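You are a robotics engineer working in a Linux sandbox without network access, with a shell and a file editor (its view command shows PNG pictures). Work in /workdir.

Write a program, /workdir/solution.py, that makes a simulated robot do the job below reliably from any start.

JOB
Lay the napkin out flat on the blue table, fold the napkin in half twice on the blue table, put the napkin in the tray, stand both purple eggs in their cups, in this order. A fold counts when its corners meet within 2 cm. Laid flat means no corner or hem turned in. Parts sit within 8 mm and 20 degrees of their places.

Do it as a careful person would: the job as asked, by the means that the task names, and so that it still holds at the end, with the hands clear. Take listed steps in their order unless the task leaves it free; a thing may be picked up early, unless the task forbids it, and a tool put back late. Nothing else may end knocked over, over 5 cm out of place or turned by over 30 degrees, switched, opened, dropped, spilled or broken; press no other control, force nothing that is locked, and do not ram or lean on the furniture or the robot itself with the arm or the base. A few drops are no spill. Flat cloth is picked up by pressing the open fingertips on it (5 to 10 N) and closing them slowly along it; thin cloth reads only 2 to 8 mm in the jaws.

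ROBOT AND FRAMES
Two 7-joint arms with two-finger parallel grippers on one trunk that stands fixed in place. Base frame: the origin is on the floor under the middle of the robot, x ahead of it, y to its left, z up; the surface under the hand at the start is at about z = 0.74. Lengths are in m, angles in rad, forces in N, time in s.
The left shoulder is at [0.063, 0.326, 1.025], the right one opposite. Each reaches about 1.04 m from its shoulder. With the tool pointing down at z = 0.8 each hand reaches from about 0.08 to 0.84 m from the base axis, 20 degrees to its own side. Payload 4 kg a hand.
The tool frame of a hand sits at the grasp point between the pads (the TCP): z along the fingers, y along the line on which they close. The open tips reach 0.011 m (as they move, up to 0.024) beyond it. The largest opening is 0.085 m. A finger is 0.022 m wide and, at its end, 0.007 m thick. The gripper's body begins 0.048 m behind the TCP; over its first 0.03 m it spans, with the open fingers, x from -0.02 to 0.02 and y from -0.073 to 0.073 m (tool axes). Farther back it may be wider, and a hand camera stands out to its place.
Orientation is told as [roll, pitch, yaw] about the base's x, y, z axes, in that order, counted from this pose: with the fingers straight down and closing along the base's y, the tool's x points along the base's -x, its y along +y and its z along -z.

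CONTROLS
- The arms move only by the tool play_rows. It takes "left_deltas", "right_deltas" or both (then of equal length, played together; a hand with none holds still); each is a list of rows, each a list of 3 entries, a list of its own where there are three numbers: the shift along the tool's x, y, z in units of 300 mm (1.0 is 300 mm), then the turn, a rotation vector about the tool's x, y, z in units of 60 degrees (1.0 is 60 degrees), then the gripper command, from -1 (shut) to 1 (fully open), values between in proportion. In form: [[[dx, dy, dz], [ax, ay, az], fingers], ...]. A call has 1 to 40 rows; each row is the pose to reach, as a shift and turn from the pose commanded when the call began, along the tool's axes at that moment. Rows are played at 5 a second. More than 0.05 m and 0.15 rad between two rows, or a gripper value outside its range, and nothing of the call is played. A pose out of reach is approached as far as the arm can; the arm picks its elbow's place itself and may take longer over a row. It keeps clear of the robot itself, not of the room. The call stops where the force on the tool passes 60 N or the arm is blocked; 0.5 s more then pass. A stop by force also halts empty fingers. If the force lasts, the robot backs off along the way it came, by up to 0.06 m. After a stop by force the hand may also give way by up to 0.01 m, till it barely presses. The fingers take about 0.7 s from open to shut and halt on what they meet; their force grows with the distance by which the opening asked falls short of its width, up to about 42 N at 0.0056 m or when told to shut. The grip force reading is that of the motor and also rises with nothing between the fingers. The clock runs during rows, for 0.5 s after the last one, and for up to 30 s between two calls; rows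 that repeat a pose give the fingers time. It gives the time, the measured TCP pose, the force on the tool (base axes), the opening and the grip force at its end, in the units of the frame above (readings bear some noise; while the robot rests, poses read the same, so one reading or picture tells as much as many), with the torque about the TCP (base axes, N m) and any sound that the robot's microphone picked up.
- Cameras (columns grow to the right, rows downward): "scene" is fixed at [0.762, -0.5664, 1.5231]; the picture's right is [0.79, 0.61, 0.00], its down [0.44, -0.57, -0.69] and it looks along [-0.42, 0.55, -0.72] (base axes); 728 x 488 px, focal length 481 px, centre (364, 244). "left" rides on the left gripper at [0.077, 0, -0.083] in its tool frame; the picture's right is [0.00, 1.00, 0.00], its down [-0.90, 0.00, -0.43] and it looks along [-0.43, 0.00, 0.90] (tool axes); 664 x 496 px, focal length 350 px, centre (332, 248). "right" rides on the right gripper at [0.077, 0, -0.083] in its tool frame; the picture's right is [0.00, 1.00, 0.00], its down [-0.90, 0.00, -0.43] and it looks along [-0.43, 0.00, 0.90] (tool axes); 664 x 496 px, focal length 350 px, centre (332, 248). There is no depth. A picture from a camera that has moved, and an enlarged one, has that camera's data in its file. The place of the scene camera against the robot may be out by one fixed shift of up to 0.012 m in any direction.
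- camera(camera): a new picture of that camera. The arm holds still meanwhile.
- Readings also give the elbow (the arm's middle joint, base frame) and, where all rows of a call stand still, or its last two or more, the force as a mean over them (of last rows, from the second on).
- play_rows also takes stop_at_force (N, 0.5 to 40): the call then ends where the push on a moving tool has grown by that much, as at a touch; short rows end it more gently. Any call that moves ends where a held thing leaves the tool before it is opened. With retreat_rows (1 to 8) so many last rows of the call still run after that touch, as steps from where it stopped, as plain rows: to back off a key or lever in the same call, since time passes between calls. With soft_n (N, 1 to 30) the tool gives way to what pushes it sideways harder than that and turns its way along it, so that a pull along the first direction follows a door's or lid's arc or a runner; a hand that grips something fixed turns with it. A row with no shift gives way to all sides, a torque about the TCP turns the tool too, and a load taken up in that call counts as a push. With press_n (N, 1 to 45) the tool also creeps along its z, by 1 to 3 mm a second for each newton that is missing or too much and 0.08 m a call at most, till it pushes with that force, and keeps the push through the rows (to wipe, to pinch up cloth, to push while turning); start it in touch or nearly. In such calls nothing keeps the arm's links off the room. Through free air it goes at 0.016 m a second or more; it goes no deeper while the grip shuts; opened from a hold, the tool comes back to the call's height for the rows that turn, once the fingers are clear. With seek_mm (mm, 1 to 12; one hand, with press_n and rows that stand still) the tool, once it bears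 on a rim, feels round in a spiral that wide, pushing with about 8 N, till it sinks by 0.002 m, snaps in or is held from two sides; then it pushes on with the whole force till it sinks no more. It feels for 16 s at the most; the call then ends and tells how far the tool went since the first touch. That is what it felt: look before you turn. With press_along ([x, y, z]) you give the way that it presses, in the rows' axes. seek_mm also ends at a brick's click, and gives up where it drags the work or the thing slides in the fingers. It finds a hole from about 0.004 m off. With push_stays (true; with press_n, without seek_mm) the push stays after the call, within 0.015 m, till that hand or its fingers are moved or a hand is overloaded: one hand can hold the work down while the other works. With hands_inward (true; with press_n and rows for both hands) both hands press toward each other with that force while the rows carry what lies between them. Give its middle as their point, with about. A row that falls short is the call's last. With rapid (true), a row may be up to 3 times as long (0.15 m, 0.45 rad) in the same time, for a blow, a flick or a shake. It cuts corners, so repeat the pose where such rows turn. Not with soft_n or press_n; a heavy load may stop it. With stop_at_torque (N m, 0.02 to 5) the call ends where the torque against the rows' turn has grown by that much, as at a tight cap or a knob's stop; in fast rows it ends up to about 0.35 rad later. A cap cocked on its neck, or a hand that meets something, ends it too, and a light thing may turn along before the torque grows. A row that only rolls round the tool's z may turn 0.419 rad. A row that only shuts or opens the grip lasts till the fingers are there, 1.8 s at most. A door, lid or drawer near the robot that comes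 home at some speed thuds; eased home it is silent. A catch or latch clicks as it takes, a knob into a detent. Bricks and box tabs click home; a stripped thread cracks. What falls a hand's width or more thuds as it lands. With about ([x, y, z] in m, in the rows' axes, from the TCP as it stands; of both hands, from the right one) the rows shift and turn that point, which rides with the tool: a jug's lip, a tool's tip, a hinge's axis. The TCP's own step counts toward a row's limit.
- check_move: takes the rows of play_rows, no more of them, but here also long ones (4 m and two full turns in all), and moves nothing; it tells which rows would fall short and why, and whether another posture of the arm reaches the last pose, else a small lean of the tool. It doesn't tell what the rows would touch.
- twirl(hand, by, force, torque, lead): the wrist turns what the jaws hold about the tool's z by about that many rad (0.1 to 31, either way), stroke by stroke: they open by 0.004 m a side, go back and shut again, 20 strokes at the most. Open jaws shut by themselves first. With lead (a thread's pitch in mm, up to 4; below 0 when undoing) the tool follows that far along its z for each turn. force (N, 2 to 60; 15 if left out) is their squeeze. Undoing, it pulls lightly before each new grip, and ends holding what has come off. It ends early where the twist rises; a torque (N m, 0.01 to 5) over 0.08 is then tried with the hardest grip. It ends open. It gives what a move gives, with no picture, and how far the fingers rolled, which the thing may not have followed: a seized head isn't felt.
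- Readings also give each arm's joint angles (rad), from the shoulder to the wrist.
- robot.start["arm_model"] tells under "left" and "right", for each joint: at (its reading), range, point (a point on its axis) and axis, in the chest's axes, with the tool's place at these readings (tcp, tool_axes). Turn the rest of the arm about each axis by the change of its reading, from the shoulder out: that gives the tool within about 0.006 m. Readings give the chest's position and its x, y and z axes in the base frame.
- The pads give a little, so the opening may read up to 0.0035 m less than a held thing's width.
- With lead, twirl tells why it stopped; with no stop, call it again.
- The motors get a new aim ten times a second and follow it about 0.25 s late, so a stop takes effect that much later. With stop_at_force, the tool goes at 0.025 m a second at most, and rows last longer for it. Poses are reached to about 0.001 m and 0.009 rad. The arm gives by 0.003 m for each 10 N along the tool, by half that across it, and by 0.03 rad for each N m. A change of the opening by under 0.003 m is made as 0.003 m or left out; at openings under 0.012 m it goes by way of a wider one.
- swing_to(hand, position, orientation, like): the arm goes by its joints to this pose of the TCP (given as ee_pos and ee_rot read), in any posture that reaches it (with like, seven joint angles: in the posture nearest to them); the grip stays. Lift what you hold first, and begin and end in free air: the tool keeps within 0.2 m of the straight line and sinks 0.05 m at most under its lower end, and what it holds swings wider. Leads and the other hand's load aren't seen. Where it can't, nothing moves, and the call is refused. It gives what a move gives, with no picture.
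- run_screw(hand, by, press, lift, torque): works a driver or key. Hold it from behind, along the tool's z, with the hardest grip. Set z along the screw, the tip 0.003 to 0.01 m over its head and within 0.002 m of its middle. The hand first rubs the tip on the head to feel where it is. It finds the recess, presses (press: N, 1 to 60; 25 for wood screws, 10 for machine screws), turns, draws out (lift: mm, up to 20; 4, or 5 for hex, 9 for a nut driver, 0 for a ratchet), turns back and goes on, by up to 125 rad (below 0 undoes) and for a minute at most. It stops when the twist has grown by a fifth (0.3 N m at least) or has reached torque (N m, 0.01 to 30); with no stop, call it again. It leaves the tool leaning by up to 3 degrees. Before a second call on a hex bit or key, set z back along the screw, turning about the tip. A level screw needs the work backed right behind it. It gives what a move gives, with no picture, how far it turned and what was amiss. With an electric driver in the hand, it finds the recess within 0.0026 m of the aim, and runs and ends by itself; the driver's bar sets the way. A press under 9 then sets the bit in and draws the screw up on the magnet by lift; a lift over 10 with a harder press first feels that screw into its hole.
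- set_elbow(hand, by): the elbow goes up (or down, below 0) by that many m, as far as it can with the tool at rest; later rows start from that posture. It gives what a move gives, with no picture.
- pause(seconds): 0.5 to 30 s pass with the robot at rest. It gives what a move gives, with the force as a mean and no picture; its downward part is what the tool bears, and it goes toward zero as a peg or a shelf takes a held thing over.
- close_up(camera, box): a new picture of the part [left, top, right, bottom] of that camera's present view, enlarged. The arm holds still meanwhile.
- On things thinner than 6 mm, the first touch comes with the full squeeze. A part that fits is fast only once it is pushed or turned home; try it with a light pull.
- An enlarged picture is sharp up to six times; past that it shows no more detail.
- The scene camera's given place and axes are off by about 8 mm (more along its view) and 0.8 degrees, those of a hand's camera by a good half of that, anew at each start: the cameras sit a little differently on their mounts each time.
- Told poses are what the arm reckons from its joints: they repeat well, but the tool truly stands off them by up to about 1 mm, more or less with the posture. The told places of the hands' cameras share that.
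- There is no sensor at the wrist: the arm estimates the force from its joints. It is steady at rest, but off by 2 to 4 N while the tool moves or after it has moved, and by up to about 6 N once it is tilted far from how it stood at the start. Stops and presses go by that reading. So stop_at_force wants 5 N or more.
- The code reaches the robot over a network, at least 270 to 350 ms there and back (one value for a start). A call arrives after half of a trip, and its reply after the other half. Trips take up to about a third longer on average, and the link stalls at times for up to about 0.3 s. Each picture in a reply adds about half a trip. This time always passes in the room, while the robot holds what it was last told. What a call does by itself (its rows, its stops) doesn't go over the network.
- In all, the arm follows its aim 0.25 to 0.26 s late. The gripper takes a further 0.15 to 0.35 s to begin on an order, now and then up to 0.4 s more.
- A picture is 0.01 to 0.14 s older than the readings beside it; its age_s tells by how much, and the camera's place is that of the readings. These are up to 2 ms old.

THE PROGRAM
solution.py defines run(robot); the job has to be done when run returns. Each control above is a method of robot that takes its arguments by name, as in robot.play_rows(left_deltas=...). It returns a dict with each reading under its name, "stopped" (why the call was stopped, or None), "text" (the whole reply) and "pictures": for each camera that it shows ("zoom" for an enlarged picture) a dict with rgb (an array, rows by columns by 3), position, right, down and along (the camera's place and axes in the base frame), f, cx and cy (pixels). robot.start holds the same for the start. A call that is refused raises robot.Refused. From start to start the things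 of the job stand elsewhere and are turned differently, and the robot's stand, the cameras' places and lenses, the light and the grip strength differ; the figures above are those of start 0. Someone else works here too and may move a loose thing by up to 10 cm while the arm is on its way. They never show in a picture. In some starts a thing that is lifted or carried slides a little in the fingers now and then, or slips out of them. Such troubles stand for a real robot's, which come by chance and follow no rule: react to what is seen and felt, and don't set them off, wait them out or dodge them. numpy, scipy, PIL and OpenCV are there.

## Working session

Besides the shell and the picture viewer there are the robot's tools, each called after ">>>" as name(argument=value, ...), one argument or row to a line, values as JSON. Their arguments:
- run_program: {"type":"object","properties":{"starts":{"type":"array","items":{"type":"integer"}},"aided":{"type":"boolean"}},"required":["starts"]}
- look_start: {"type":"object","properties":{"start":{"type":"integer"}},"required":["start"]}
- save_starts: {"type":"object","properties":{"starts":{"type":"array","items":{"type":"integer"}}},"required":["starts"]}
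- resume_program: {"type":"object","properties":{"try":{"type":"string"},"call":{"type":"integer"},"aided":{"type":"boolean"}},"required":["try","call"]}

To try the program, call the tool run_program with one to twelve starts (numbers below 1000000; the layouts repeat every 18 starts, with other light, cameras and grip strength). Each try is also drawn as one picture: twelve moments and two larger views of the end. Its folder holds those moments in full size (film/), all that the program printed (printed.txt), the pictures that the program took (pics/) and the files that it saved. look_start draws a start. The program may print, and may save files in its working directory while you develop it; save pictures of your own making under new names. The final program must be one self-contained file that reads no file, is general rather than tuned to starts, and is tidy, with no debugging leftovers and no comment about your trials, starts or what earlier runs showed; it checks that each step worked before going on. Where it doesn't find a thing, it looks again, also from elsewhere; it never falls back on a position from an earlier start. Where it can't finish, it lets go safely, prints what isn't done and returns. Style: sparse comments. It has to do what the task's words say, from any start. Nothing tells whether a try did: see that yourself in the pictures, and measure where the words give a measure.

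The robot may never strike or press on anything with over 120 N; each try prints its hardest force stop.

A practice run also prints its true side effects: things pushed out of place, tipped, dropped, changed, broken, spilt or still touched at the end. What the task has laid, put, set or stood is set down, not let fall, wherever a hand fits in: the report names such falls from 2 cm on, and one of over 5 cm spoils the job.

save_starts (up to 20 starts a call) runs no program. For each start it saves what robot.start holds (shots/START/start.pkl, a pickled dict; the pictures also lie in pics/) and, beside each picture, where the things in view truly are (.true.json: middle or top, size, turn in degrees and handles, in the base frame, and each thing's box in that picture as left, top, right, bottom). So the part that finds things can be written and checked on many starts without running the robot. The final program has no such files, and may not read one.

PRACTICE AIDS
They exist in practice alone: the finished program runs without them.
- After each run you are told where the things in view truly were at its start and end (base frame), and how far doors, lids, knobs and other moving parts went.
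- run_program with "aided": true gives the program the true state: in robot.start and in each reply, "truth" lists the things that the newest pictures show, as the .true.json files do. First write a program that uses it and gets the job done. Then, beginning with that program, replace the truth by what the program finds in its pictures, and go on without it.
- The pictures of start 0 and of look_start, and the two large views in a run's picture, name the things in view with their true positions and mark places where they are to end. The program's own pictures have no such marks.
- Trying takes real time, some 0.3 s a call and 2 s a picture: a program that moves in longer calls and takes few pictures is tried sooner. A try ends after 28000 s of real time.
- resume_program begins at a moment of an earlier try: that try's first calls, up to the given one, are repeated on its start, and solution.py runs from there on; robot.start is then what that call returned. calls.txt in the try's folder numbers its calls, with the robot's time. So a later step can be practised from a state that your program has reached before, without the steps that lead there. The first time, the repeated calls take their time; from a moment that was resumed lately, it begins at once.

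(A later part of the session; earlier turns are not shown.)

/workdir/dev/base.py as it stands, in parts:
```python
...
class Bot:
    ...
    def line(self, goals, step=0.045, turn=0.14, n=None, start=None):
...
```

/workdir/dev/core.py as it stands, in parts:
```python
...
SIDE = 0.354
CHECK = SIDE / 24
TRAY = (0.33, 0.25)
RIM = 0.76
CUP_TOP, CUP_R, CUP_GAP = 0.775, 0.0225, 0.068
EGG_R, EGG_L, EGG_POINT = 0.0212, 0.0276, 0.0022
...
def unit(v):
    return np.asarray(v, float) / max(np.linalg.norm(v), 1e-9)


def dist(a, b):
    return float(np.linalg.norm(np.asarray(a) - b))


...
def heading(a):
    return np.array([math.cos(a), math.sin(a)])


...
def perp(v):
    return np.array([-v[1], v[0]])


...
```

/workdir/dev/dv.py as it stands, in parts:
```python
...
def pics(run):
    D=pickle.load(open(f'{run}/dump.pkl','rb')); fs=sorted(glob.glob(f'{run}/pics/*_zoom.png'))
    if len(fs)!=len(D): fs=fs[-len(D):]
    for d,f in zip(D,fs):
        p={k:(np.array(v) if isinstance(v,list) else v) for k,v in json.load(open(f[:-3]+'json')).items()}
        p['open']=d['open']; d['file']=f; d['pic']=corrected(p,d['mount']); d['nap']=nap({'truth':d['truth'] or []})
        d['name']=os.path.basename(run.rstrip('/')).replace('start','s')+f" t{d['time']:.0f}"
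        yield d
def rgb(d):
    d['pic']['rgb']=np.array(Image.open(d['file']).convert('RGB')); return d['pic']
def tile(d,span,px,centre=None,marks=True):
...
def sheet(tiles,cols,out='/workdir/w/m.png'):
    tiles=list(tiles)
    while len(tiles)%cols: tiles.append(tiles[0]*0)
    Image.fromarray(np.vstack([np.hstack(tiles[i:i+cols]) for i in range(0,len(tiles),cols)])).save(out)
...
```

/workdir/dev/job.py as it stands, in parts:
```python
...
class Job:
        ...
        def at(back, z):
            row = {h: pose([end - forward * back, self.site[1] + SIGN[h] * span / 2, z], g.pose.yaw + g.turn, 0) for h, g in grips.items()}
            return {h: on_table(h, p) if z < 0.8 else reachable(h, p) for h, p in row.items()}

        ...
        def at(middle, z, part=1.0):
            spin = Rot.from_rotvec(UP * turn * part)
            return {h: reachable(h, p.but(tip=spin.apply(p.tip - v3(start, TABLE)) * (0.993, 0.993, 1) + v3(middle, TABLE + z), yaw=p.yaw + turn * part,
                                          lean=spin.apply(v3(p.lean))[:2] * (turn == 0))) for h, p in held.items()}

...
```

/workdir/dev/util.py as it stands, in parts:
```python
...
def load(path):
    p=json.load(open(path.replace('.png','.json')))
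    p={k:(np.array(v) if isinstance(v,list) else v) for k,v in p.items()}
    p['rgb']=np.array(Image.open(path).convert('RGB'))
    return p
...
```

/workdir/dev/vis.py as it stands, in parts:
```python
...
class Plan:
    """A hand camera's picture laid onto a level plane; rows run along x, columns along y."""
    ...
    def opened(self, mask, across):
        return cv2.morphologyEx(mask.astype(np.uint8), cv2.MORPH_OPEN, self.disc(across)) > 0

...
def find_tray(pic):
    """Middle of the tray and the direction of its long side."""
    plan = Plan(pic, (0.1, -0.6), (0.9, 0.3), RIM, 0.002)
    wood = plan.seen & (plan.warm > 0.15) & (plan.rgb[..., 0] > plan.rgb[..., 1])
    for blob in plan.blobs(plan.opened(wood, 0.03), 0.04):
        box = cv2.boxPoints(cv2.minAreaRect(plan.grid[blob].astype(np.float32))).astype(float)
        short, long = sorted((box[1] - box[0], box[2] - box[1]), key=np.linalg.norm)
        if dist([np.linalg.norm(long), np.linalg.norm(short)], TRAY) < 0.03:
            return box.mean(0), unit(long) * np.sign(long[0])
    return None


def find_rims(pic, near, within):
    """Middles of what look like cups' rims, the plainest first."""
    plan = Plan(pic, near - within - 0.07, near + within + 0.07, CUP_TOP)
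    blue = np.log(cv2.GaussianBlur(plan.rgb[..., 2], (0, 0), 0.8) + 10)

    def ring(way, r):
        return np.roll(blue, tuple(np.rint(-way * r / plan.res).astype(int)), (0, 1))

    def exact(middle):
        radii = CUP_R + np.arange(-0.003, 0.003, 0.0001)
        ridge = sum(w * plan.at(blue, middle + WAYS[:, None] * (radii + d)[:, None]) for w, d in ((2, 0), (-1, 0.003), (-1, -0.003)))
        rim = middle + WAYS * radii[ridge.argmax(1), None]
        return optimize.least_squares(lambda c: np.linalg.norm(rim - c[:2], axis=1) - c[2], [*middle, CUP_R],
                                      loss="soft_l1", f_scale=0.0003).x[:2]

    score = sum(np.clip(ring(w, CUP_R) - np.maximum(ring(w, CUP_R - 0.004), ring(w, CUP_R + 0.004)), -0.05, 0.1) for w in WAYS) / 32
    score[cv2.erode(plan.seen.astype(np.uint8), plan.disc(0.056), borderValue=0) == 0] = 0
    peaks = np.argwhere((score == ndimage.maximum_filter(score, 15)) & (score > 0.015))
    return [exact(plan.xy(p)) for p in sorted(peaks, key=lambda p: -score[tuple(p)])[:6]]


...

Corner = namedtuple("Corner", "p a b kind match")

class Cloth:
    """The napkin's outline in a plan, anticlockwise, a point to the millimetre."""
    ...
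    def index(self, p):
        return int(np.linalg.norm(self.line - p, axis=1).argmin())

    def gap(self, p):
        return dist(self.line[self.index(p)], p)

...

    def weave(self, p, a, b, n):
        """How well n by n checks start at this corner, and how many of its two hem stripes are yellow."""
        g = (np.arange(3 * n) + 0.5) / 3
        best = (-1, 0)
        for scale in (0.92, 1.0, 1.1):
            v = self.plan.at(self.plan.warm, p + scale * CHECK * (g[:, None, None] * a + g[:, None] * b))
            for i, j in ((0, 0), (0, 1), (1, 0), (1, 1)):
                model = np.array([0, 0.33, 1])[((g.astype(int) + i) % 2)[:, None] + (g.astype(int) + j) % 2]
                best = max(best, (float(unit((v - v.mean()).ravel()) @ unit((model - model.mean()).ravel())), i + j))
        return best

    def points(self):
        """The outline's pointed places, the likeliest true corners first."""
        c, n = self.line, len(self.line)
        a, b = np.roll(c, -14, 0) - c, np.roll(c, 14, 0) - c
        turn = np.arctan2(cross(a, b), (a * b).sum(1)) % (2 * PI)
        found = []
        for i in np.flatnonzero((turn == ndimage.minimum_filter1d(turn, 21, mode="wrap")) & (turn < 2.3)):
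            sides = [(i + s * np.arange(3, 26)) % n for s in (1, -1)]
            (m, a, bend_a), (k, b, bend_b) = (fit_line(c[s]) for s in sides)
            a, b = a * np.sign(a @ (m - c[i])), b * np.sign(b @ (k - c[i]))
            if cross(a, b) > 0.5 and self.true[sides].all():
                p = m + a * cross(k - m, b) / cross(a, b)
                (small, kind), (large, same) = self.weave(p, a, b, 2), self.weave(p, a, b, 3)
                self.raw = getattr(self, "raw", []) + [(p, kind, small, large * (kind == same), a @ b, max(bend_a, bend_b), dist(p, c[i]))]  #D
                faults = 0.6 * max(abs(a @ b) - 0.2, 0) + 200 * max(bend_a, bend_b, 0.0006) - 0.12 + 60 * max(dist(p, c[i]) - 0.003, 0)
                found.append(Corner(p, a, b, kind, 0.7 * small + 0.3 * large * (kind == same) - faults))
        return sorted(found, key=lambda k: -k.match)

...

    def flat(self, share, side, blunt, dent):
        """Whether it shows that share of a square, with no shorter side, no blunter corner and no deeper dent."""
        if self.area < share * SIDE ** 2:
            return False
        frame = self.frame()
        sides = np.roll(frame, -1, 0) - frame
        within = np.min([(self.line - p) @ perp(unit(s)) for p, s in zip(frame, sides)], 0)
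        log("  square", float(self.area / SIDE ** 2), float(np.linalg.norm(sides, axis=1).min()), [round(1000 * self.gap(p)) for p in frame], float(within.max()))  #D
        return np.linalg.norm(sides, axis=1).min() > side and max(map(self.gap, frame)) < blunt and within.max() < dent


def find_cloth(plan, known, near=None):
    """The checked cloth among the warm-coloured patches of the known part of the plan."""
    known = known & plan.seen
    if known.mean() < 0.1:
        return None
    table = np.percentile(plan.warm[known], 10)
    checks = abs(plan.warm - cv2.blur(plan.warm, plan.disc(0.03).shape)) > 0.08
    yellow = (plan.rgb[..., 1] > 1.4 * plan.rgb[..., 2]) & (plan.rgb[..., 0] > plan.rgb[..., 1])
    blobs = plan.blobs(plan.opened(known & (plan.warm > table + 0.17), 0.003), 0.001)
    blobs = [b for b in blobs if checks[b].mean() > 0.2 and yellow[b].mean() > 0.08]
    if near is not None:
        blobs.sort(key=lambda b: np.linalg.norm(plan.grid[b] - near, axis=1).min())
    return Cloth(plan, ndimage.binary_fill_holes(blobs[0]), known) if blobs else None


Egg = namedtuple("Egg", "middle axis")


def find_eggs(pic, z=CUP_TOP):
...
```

View /workdir/w/m.png

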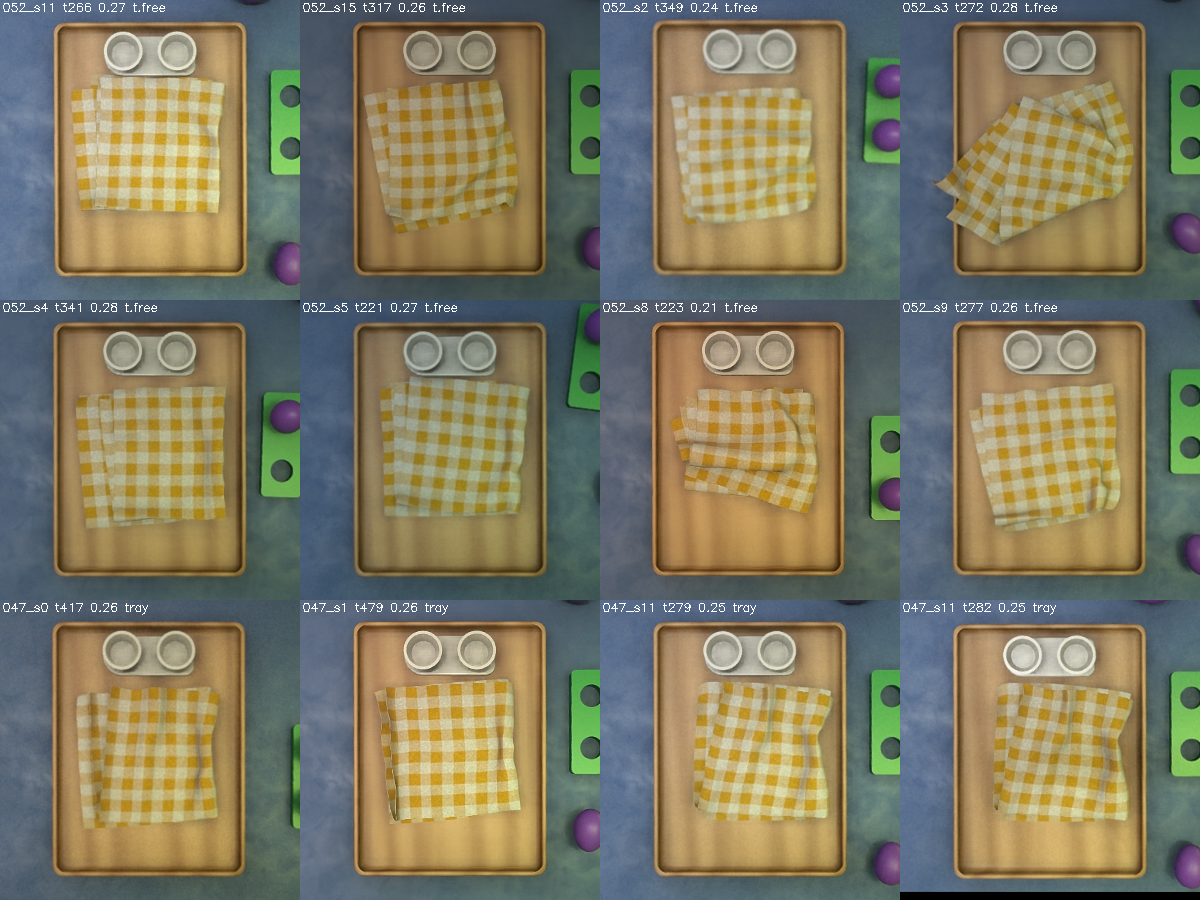

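```bash
cd /workdir; python - <<'E'
import pickle,glob,os,numpy as np,collections
n=0
for r in sorted(glob.glob('runs/0[2345]*')):
    if not os.path.exists(r+'/dump.pkl'): continue
    first={};out={}
    for d in pickle.load(open(r+'/dump.pkl','rb')):
        for t in d['truth'] or []:
            if t['name'] in('napkin','blue table'): continue
            p=np.array((t.get('centre') or t.get('top') or t.get('top_centre'))[:2])
            L=first.setdefault(t['name'],[])
            if all(np.linalg.norm(p-q)>0.012 for q in L):
                L.append(p)
                if len(L)>(2 if t['name']=='purple egg' else 1) and not(t['name']=='purple egg' and r[5:8] in('038','039','041','042','043','044')): out[t['name']]=(d['time'],np.round(L,3).tolist())
    n+=1
    if out: print(r,out)
print(n)
E
ls runs/052_start11; grep -il "someone\|moved" runs/*/*.txt | head
```

```text
runs/041_start15 {'double egg cup': (208.3, [[0.675, -0.08], [0.679, -0.093]])}
119
calls.txt
dump.pkl
film
film.png
log.txt
pics
printed.txt
solution.py
runs/007_start10/log.txt
runs/010_start4/log.txt
runs/018_start12/log.txt
runs/018_start6/log.txt
```

```bash
cd /workdir/dev; cp job.py job_052.py; cp job2.py job2_052.py; cp vis.py vis_052.py; python - <<'E'
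s=open('vis.py').read()
old=s[s.index("    wood = plan.seen"):s.index("def find_rims")]
new='''    wood = plan.seen & (plan.warm > 0.15) & (plan.rgb[..., 0] > 0.95 * plan.rgb[..., 1])
    pieces = plan.blobs(plan.opened(wood, 0.03), 0.001)
    for n in range(1, len(pieces) + 1):
        box = cv2.boxPoints(cv2.minAreaRect(plan.grid[np.any(pieces[:n], 0)].astype(np.float32))).astype(float)
        short, long = sorted((box[1] - box[0], box[2] - box[1]), key=np.linalg.norm)
        if dist([np.linalg.norm(long), np.linalg.norm(short)], TRAY) < 0.02:
            return box.mean(0), unit(long) * np.sign(long[0])
    return None


'''
s=s.replace(old,new)
old=s[s.index("    def weave("):s.index("    def points(")]
new='''    def weave(self, places, a, b, n, kinds=KINDS):
        """Where among the places n by n checks start best: how well, there, and which of the first two stripes are yellow."""
        g = (np.arange(3 * n) + 0.5) / 3
        v = self.plan.at(self.plan.warm, places[:, None, None] + CHECK * (g[:, None, None] * a + g[:, None] * b)).reshape(len(places), -1)
        v -= v.mean(1, keepdims=True)
        models = [np.array([0, 0.33, 1])[((g.astype(int) + i) % 2)[:, None] + (g.astype(int) + j) % 2].ravel() for i, j in kinds]
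        match = v @ np.array([unit(m - m.mean()) for m in models]).T / (np.linalg.norm(v, axis=1, keepdims=True) + 1e-9)
        i, k = np.unravel_index(match.argmax(), match.shape)
        return float(match[i, k]), places[i], kinds[k]

    def top_corner(self, centre, a, b):
        """Follows the top layer's checks from the napkin's centre out to its corner; None if they break off."""
        def near(mm):
            return np.mgrid[-mm:mm + 1, -mm:mm + 1].reshape(2, -1).T @ np.array([a, b]) / 1000

        worst, p, (i, j) = self.weave(centre + (3 * CHECK - 0.002) * (a + b) + near(7), a, b, 2)
        self.chain = [worst]  #D
        for _ in range(7):
            match, p, (i, j) = self.weave(p + CHECK * (a + b) + near(3), a, b, 2, [(1 - i, 1 - j)])
            self.chain.append(match)  #D
            worst = min(worst, match)
        self.last = p + 2 * CHECK * (a + b)  #D
        return p + 2 * CHECK * (a + b) if worst > 0.6 else None

'''
s=s.replace(old,new)
s=s.replace("(small, kind), (large, same) = self.weave(p, a, b, 2), self.weave(p, a, b, 3)",
"(small, _, kind), (large, _, same) = (max((self.weave(p[None], a * s, b * s, k) for s in (0.92, 1, 1.1)), key=lambda w: w[0]) for k in (2, 3))\n                kind, same = sum(kind), sum(same)")
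s=s.replace("                self.raw = getattr(self, \"raw\", []) + [(p, kind, small, large * (kind == same), a @ b, max(bend_a, bend_b), dist(p, c[i]))]  #D\n","")
s=s.replace('Corner = namedtuple(','KINDS = ((0, 0), (0, 1), (1, 0), (1, 1))\nCorner = namedtuple(')
s=s.replace('''

Egg = namedtuple''','''

def find_cloth_in_tray(pic, tray, way):
    """The napkin on the tray's floor, where its white and yellow checks differ from the wood."""
    plan = Plan(pic, tray - 0.22, tray + 0.22, TRAY_FLOOR + 0.005)
    u, v = (plan.grid - tray) @ way, (plan.grid - tray) @ perp(way)
    floor = plan.seen & (abs(u) < TRAY[0] / 2 - 0.012) & (abs(v) < TRAY[1] / 2 - 0.012)
    yellow = plan.opened(floor & (plan.warm > np.median(plan.warm[floor]) + 0.15), 0.005)
    white = plan.opened(floor & (plan.warm < np.median(plan.warm[floor]) - 0.12), 0.005)
    white &= (u < 0.095) | (abs(v) > 0.07)
    blobs = plan.blobs(cv2.morphologyEx((yellow | white).astype(np.uint8), cv2.MORPH_CLOSE, np.ones((31, 31))), 0.01)
    return Cloth(plan, ndimage.binary_fill_holes(blobs[0]), floor) if blobs else None


Egg = namedtuple''')
open('vis.py','w').write(s)
c=open('core.py').read().replace("RIM = 0.76\n","TRAY_FLOOR, RIM = 0.745, 0.76\n"); open('core.py','w').write(c)
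E
cd /workdir; cat > dev/t13.py <<'E'
import sys; sys.path.insert(0,'/workdir/dev')
from dv import *
T=[]
for r in [x for a in sys.argv[1:] for x in sorted(glob.glob(f'runs/{a}*'))]:
    for d in pics(r):
        if d['tag'] in('t.free','tray') and d['pic']['position'][2]>1.2 and d['hand']=='right' and d['nap'] and d['nap']['lies_open']<0.33:
            tr=next(t for t in d['truth'] if 'tray' in t['name']); c=np.array((tr.get('centre') or tr.get('top') or tr['top_centre'])[:2])
            f=find_tray(rgb(d)); k=find_cloth_in_tray(d['pic'],c,np.array([1.,0]))
            print(d['name'],None if f is None else np.round((f[0]-c)*1000,1),np.round((np.array(d['nap']['centre'][:2])-c)*1000),k and (np.round((k.middle-c)*1000),round(k.area/SIDE**2,3)))
            im=tile(d,0.4,240,c,False)
            if k:
                for p in k.line[::4]: cv2.circle(im,tuple(int(x) for x in (239-(p-c+0.2)/0.4*240)[::-1]),1,(255,0,0),-1)
            T.append(im); break
sheet(T,6)
E
python dev/t13.py 052 047
```

```text
052_s11 t266 [-1.  -1.9] [ 8. -4.] (array([7., 2.]), np.float64(0.251))
052_s15 t317 [0. 0.] [-4.  8.] (array([-7., 10.]), np.float64(0.243))
052_s2 t349 [ 0. -0.] [-8.  6.] (array([-7.,  8.]), np.float64(0.222))
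052_s3 t272 [-0.  0.] [-14.   9.] (array([-15.,   4.]), np.float64(0.245))
052_s4 t341 [-2.  0.] [ -6. -12.] (array([-8., -3.]), np.float64(0.256))
052_s5 t221 [-2. -2.] [ 5. -7.] (array([ 4., -3.]), np.float64(0.245))
052_s8 t223 [-0.  2.] [ 2. -2.] (array([ 6., -3.]), np.float64(0.189))
052_s9 t277 [0. 0.] [-9.  0.] (array([-5.,  3.]), np.float64(0.232))
047_s0 t417 [-2.  0.] [-7. -2.] (array([-8.,  5.]), np.float64(0.24))
047_s1 t479 [-0.1 -0.9] [0. 3.] (array([-1., -0.]), np.float64(0.23))
047_s11 t279 [-1. -2.] [ -1. -20.] (array([ -4., -11.]), np.float64(0.22))
047_s13 t376 [-0. -1.] [  3. -15.] (array([ 1., -9.]), np.float64(0.234))
047_s15 t609 [-0. -0.] [-25. -12.] (array([-26.,  -7.]), np.float64(0.214))
047_s16 t200 [-1. -2.] [ -7. -13.] (array([ -9., -10.]), np.float64(0.234))
047_s5 t202 [-2. -1.] [-5. -2.] (array([-2.,  4.]), np.float64(0.274))
047_s8 t504 [-0.  2.] [-1. -8.] (array([-1., -5.]), np.float64(0.235))
```

View /workdir/w/m.png

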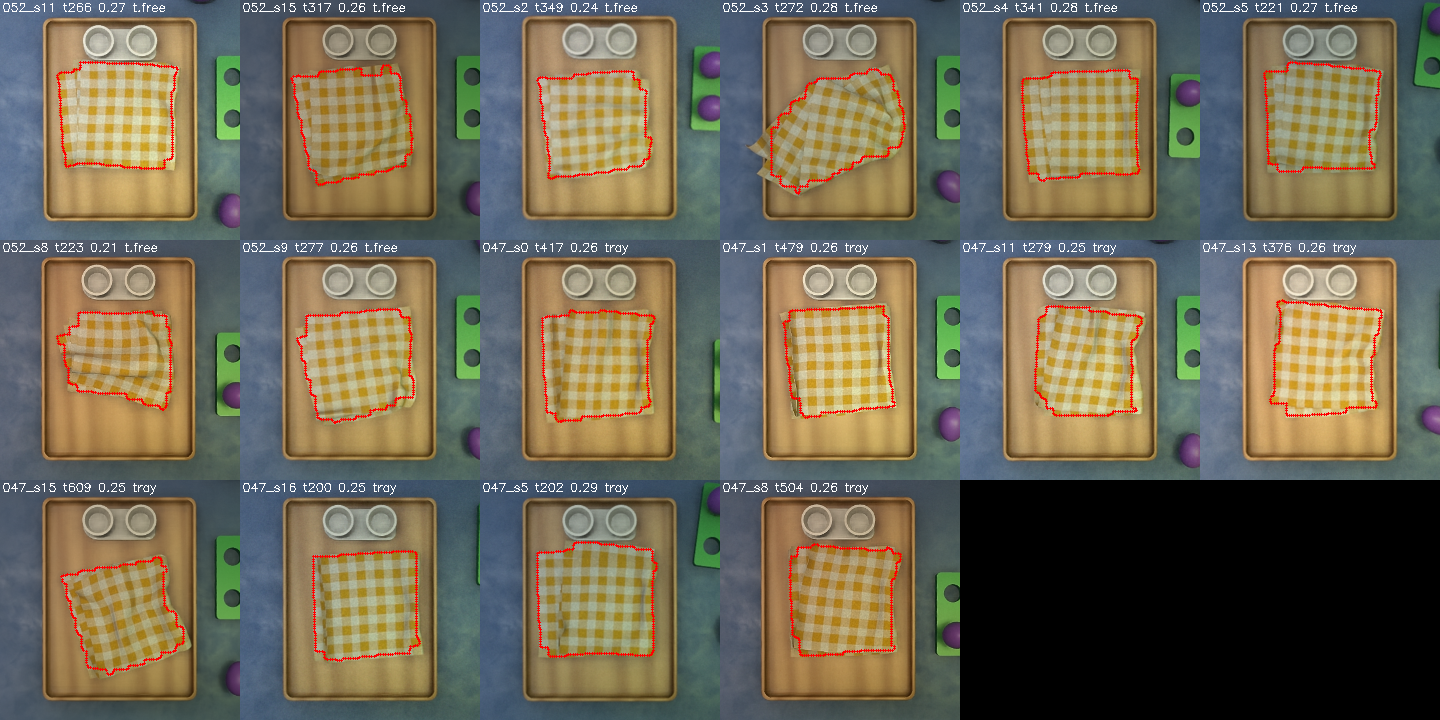

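```bash
cd /workdir; cat >> dev/vis.py <<'E'
E
python - <<'E'
s=open('/workdir/dev/vis.py').read()
old=s[s.index("    def flat(self"):s.index("def find_cloth(")]
new=old.rstrip('\n')+'''

    def facing(self, way):
        """The frame, beginning at the side that faces that way."""
        frame = self.frame()
        return np.roll(frame, -min(range(4), key=lambda i: perp(unit(frame[i - 3] - frame[i])) @ way), 0)


'''
s=s.replace(old,new); open('/workdir/dev/vis.py','w').write(s)
E
cat > dev/t14.py <<'E'
import sys; sys.path.insert(0,'/workdir/dev')
from dv import *
def log(*a): pass
import dv; dv.log=log
T=[]
for r in [x for a in sys.argv[2:] for x in sorted(glob.glob(f'runs/{a}*'))]:
    for d in pics(r):
        if d['tag']==sys.argv[1] and d['pic']['position'][2]>1.2 and d['nap']:
            c=np.array(d['nap']['centre'][:2]); pl=Plan(rgb(d),c-0.25,c+0.25,0.741)
            k=find_cloth(pl,np.ones(pl.seen.shape,bool),c); C=np.array(d['nap']['own_corners'])
            f=k.facing(-heading(1.0)); sides=np.round(np.linalg.norm(np.roll(f,-1,0)-f,axis=1)*1000).astype(int)
            out=[]
            if sys.argv[1]=='fold1':
                for p,q in((f[0],f[3]),(f[1],f[2])):
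                    m=(f[0]+f[1])/2; ok=k.top_corner(m,unit(p-m),unit(f[2]+f[3]-2*m)); out+=[round(min(k.chain),2),round(dist(k.last,q)*1000),round(1000*min(dist(k.last,x[:2]) for x in C))]
                t=sorted(round(1000*dist(C[i],C[i-1])) for i in range(4))[:2]
            else:
                ok=k.top_corner(f[1],unit(f[0]-f[1]),unit(f[2]-f[1])); out+=[round(min(k.chain),2),round(dist(k.last,f[3])*1000),round(1000*min(dist(k.last,x[:2]) for x in C))]
                t=round(1000*max(dist(p,q) for p in C for q in C))
            print(d['name'],t,sides,round(k.area/SIDE**2,3),[round(1000*k.gap(p)) for p in f],out)
            T.append(tile(d,0.3 if sys.argv[1]!='fold1' else 0.44,240))
sheet(T[:24],6)
E
python dev/t14.py fold1 047 052; python dev/t14.py fold2 037 047
```

```text
047_s0 t323 [9, 21] [347 177 369 180] 0.51 [2, 1, 11, 9] [0.98, 4, 6, 0.97, 9, 3]
047_s0 t342 [9, 20] [345 179 359 180] 0.504 [3, 2, 10, 7] [0.97, 2, 6, 0.78, 6, 4]
047_s0 t360 [15, 20] [344 179 347 180] 0.496 [3, 3, 6, 7] [0.97, 1, 7, 0.11, 5, 13]
047_s1 t384 [6, 7] [349 178 360 180] 0.51 [1, 1, 4, 4] [0.98, 3, 1, 0.98, 4, 2]
047_s1 t403 [6, 11] [344 177 355 181] 0.502 [2, 6, 3, 3] [0.98, 2, 0, 0.92, 2, 4]
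047_s1 t422 [6, 22] [344 178 343 181] 0.495 [3, 6, 2, 2] [0.99, 1, 1, 0.25, 5, 12]
047_s11 t186 [1, 7] [346 176 356 178] 0.496 [0, 2, 5, 8] [0.98, 5, 2, 0.85, 8, 2]
047_s11 t204 [2, 12] [340 177 348 177] 0.485 [1, 0, 12, 6] [0.98, 4, 0, 0.31, 10, 3]
047_s11 t222 [3, 14] [346 178 341 176] 0.484 [1, 9, 11, 5] [0.98, 3, 2, 0.55, 5, 8]
047_s13 t316 [5, 7] [353 176 360 179] 0.508 [1, 1, 2, 7] [0.95, 4, 3, 0.98, 2, 2]
047_s15 t549 [8, 11] [345 178 366 176] 0.506 [0, 1, 4, 2] [0.97, 1, 1, 0.99, 10, 2]
047_s16 t142 [4, 7] [355 179 360 180] 0.515 [2, 1, 5, 5] [0.96, 3, 1, 0.97, 5, 2]
047_s2 t143 [8, 11] [350 180 366 178] 0.515 [0, 2, 7, 3] [0.97, 2, 4, 0.97, 8, 3]
047_s2 t162 [10, 31] [347 180 365 177] 0.511 [3, 6, 6, 1] [0.96, 2, 4, 0.26, 17, 17]
047_s2 t179 [10, 21] [347 181 363 178] 0.51 [3, 6, 6, 1] [0.97, 1, 3, 0.68, 13, 10]
047_s3 t288 [3, 5] [350 178 360 181] 0.511 [1, 2, 6, 5] [0.99, 4, 0, 0.96, 4, 1]
047_s3 t307 [2, 17] [346 179 352 180] 0.502 [1, 1, 9, 2] [0.99, 2, 1, 0.87, 7, 14]
047_s3 t326 [2, 4] [343 179 354 180] 0.5 [1, 4, 10, 2] [0.99, 2, 1, 0.86, 6, 7]
047_s4 t252 [29, 41] [338 180 362 178] 0.496 [0, 2, 10, 9] [0.97, 8, 3, 0.95, 9, 1]
047_s4 t270 [29, 40] [337 179 356 178] 0.491 [2, 3, 11, 7] [0.97, 6, 3, 0.45, 7, 4]
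047_s4 t288 [34, 41] [342 178 345 178] 0.487 [2, 7, 4, 7] [0.98, 5, 2, 0.23, 6, 8]
047_s5 t145 [14, 37] [348 194 377 174] 0.531 [2, 1, 17, 7] [0.96, 3, 2, 0.99, 26, 15]
047_s8 t443 [1, 8] [342 176 362 178] 0.499 [1, 3, 8, 7] [0.98, 4, 5, 0.95, 6, 4]
047_s9 t143 [6, 11] [339 180 367 175] 0.499 [1, 5, 12, 10] [0.97, 10, 2, 0.96, 10, 3]
047_s9 t161 [10, 12] [337 179 362 175] 0.492 [3, 3, 8, 8] [0.98, 10, 1, 0.61, 6, 3]
047_s9 t181 [12, 15] [328 182 365 174] 0.485 [4, 0, 16, 7] [0.05, 5, 11, 0.61, 17, 8]
052_s11 t203 [9, 9] [353 179 361 178] 0.511 [0, 1, 7, 4] [0.97, 3, 1, 0.98, 7, 2]
052_s15 t220 [27, 38] [346 178 370 180] 0.509 [2, 3, 7, 10] [0.98, 11, 1, 0.98, 7, 1]
052_s2 t274 [3, 13] [356 181 362 176] 0.514 [6, 2, 3, 3] [0.96, 14, 3, 0.97, 4, 2]
052_s3 t141 [11, 13] [355 178 366 178] 0.515 [1, 0, 7, 4] [0.97, 2, 2, 0.99, 10, 2]
052_s4 t272 [4, 6] [351 178 362 179] 0.51 [1, 2, 5, 5] [0.98, 2, 3, 0.98, 4, 1]
052_s5 t143 [8, 8] [349 179 365 179] 0.513 [1, 1, 5, 5] [0.97, 3, 2, 0.98, 7, 2]
052_s8 t141 [6, 8] [348 179 360 178] 0.507 [1, 0, 5, 4] [0.98, 2, 4, 0.98, 6, 3]
052_s9 t144 [4, 7] [355 179 361 177] 0.513 [1, 1, 3, 2] [0.96, 1, 1, 0.98, 3, 3]
037_s0 t213 22 [179 175 180 186] 0.259 [11, 4, 6, 7] [0.96, 17, 4]
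037_s1 t176 20 [182 180 181 180] 0.262 [3, 4, 5, 3] [0.97, 13, 3]
037_s10 t182 17 [181 181 181 186] 0.266 [3, 3, 4, 3] [0.98, 8, 4]
037_s15 t222 16 [180 180 184 186] 0.267 [7, 3, 6, 1] [0.97, 12, 3]
037_s2 t173 15 [183 184 181 181] 0.266 [7, 4, 7, 2] [0.96, 11, 3]
037_s5 t170 14 [179 182 185 182] 0.265 [2, 3, 5, 6] [0.98, 9, 1]
037_s6 t226 16 [180 180 187 180] 0.266 [5, 3, 5, 4] [0.98, 11, 1]
037_s7 t220 13 [180 181 179 182] 0.262 [4, 1, 2, 4] [0.97, 5, 2]
037_s8 t184 39 [192 181 191 179] 0.273 [19, 4, 4, 8] [0.97, 16, 9]
037_s9 t310 15 [182 180 182 179] 0.263 [2, 3, 2, 4] [0.98, 13, 2]
047_s0 t394 49 [179 182 186 183] 0.265 [4, 2, 6, 6] [-0.39, 4, 8]
047_s1 t456 14 [180 180 178 185] 0.262 [10, 2, 1, 2] [0.94, 2, 2]
047_s11 t256 51 [183 183 187 185] 0.269 [19, 3, 9, 6] [-0.61, 11, 7]
047_s13 t350 27 [196 178 184 203] 0.283 [29, 1, 4, 4] [0.96, 23, 5]
047_s13 t353 27 [198 178 184 203] 0.284 [29, 1, 3, 3] [0.96, 22, 6]
047_s15 t584 25 [180 181 181 179] 0.261 [5, 4, 5, 3] [0.48, 17, 8]
047_s16 t176 14 [180 180 181 186] 0.265 [8, 2, 5, 1] [0.98, 5, 3]
047_s5 t178 35 [186 186 197 192] 0.288 [2, 0, 6, 15] [0.5, 24, 6]
047_s8 t478 54 [180 179 190 190] 0.272 [8, 3, 4, 6] [-0.19, 36, 21]
```

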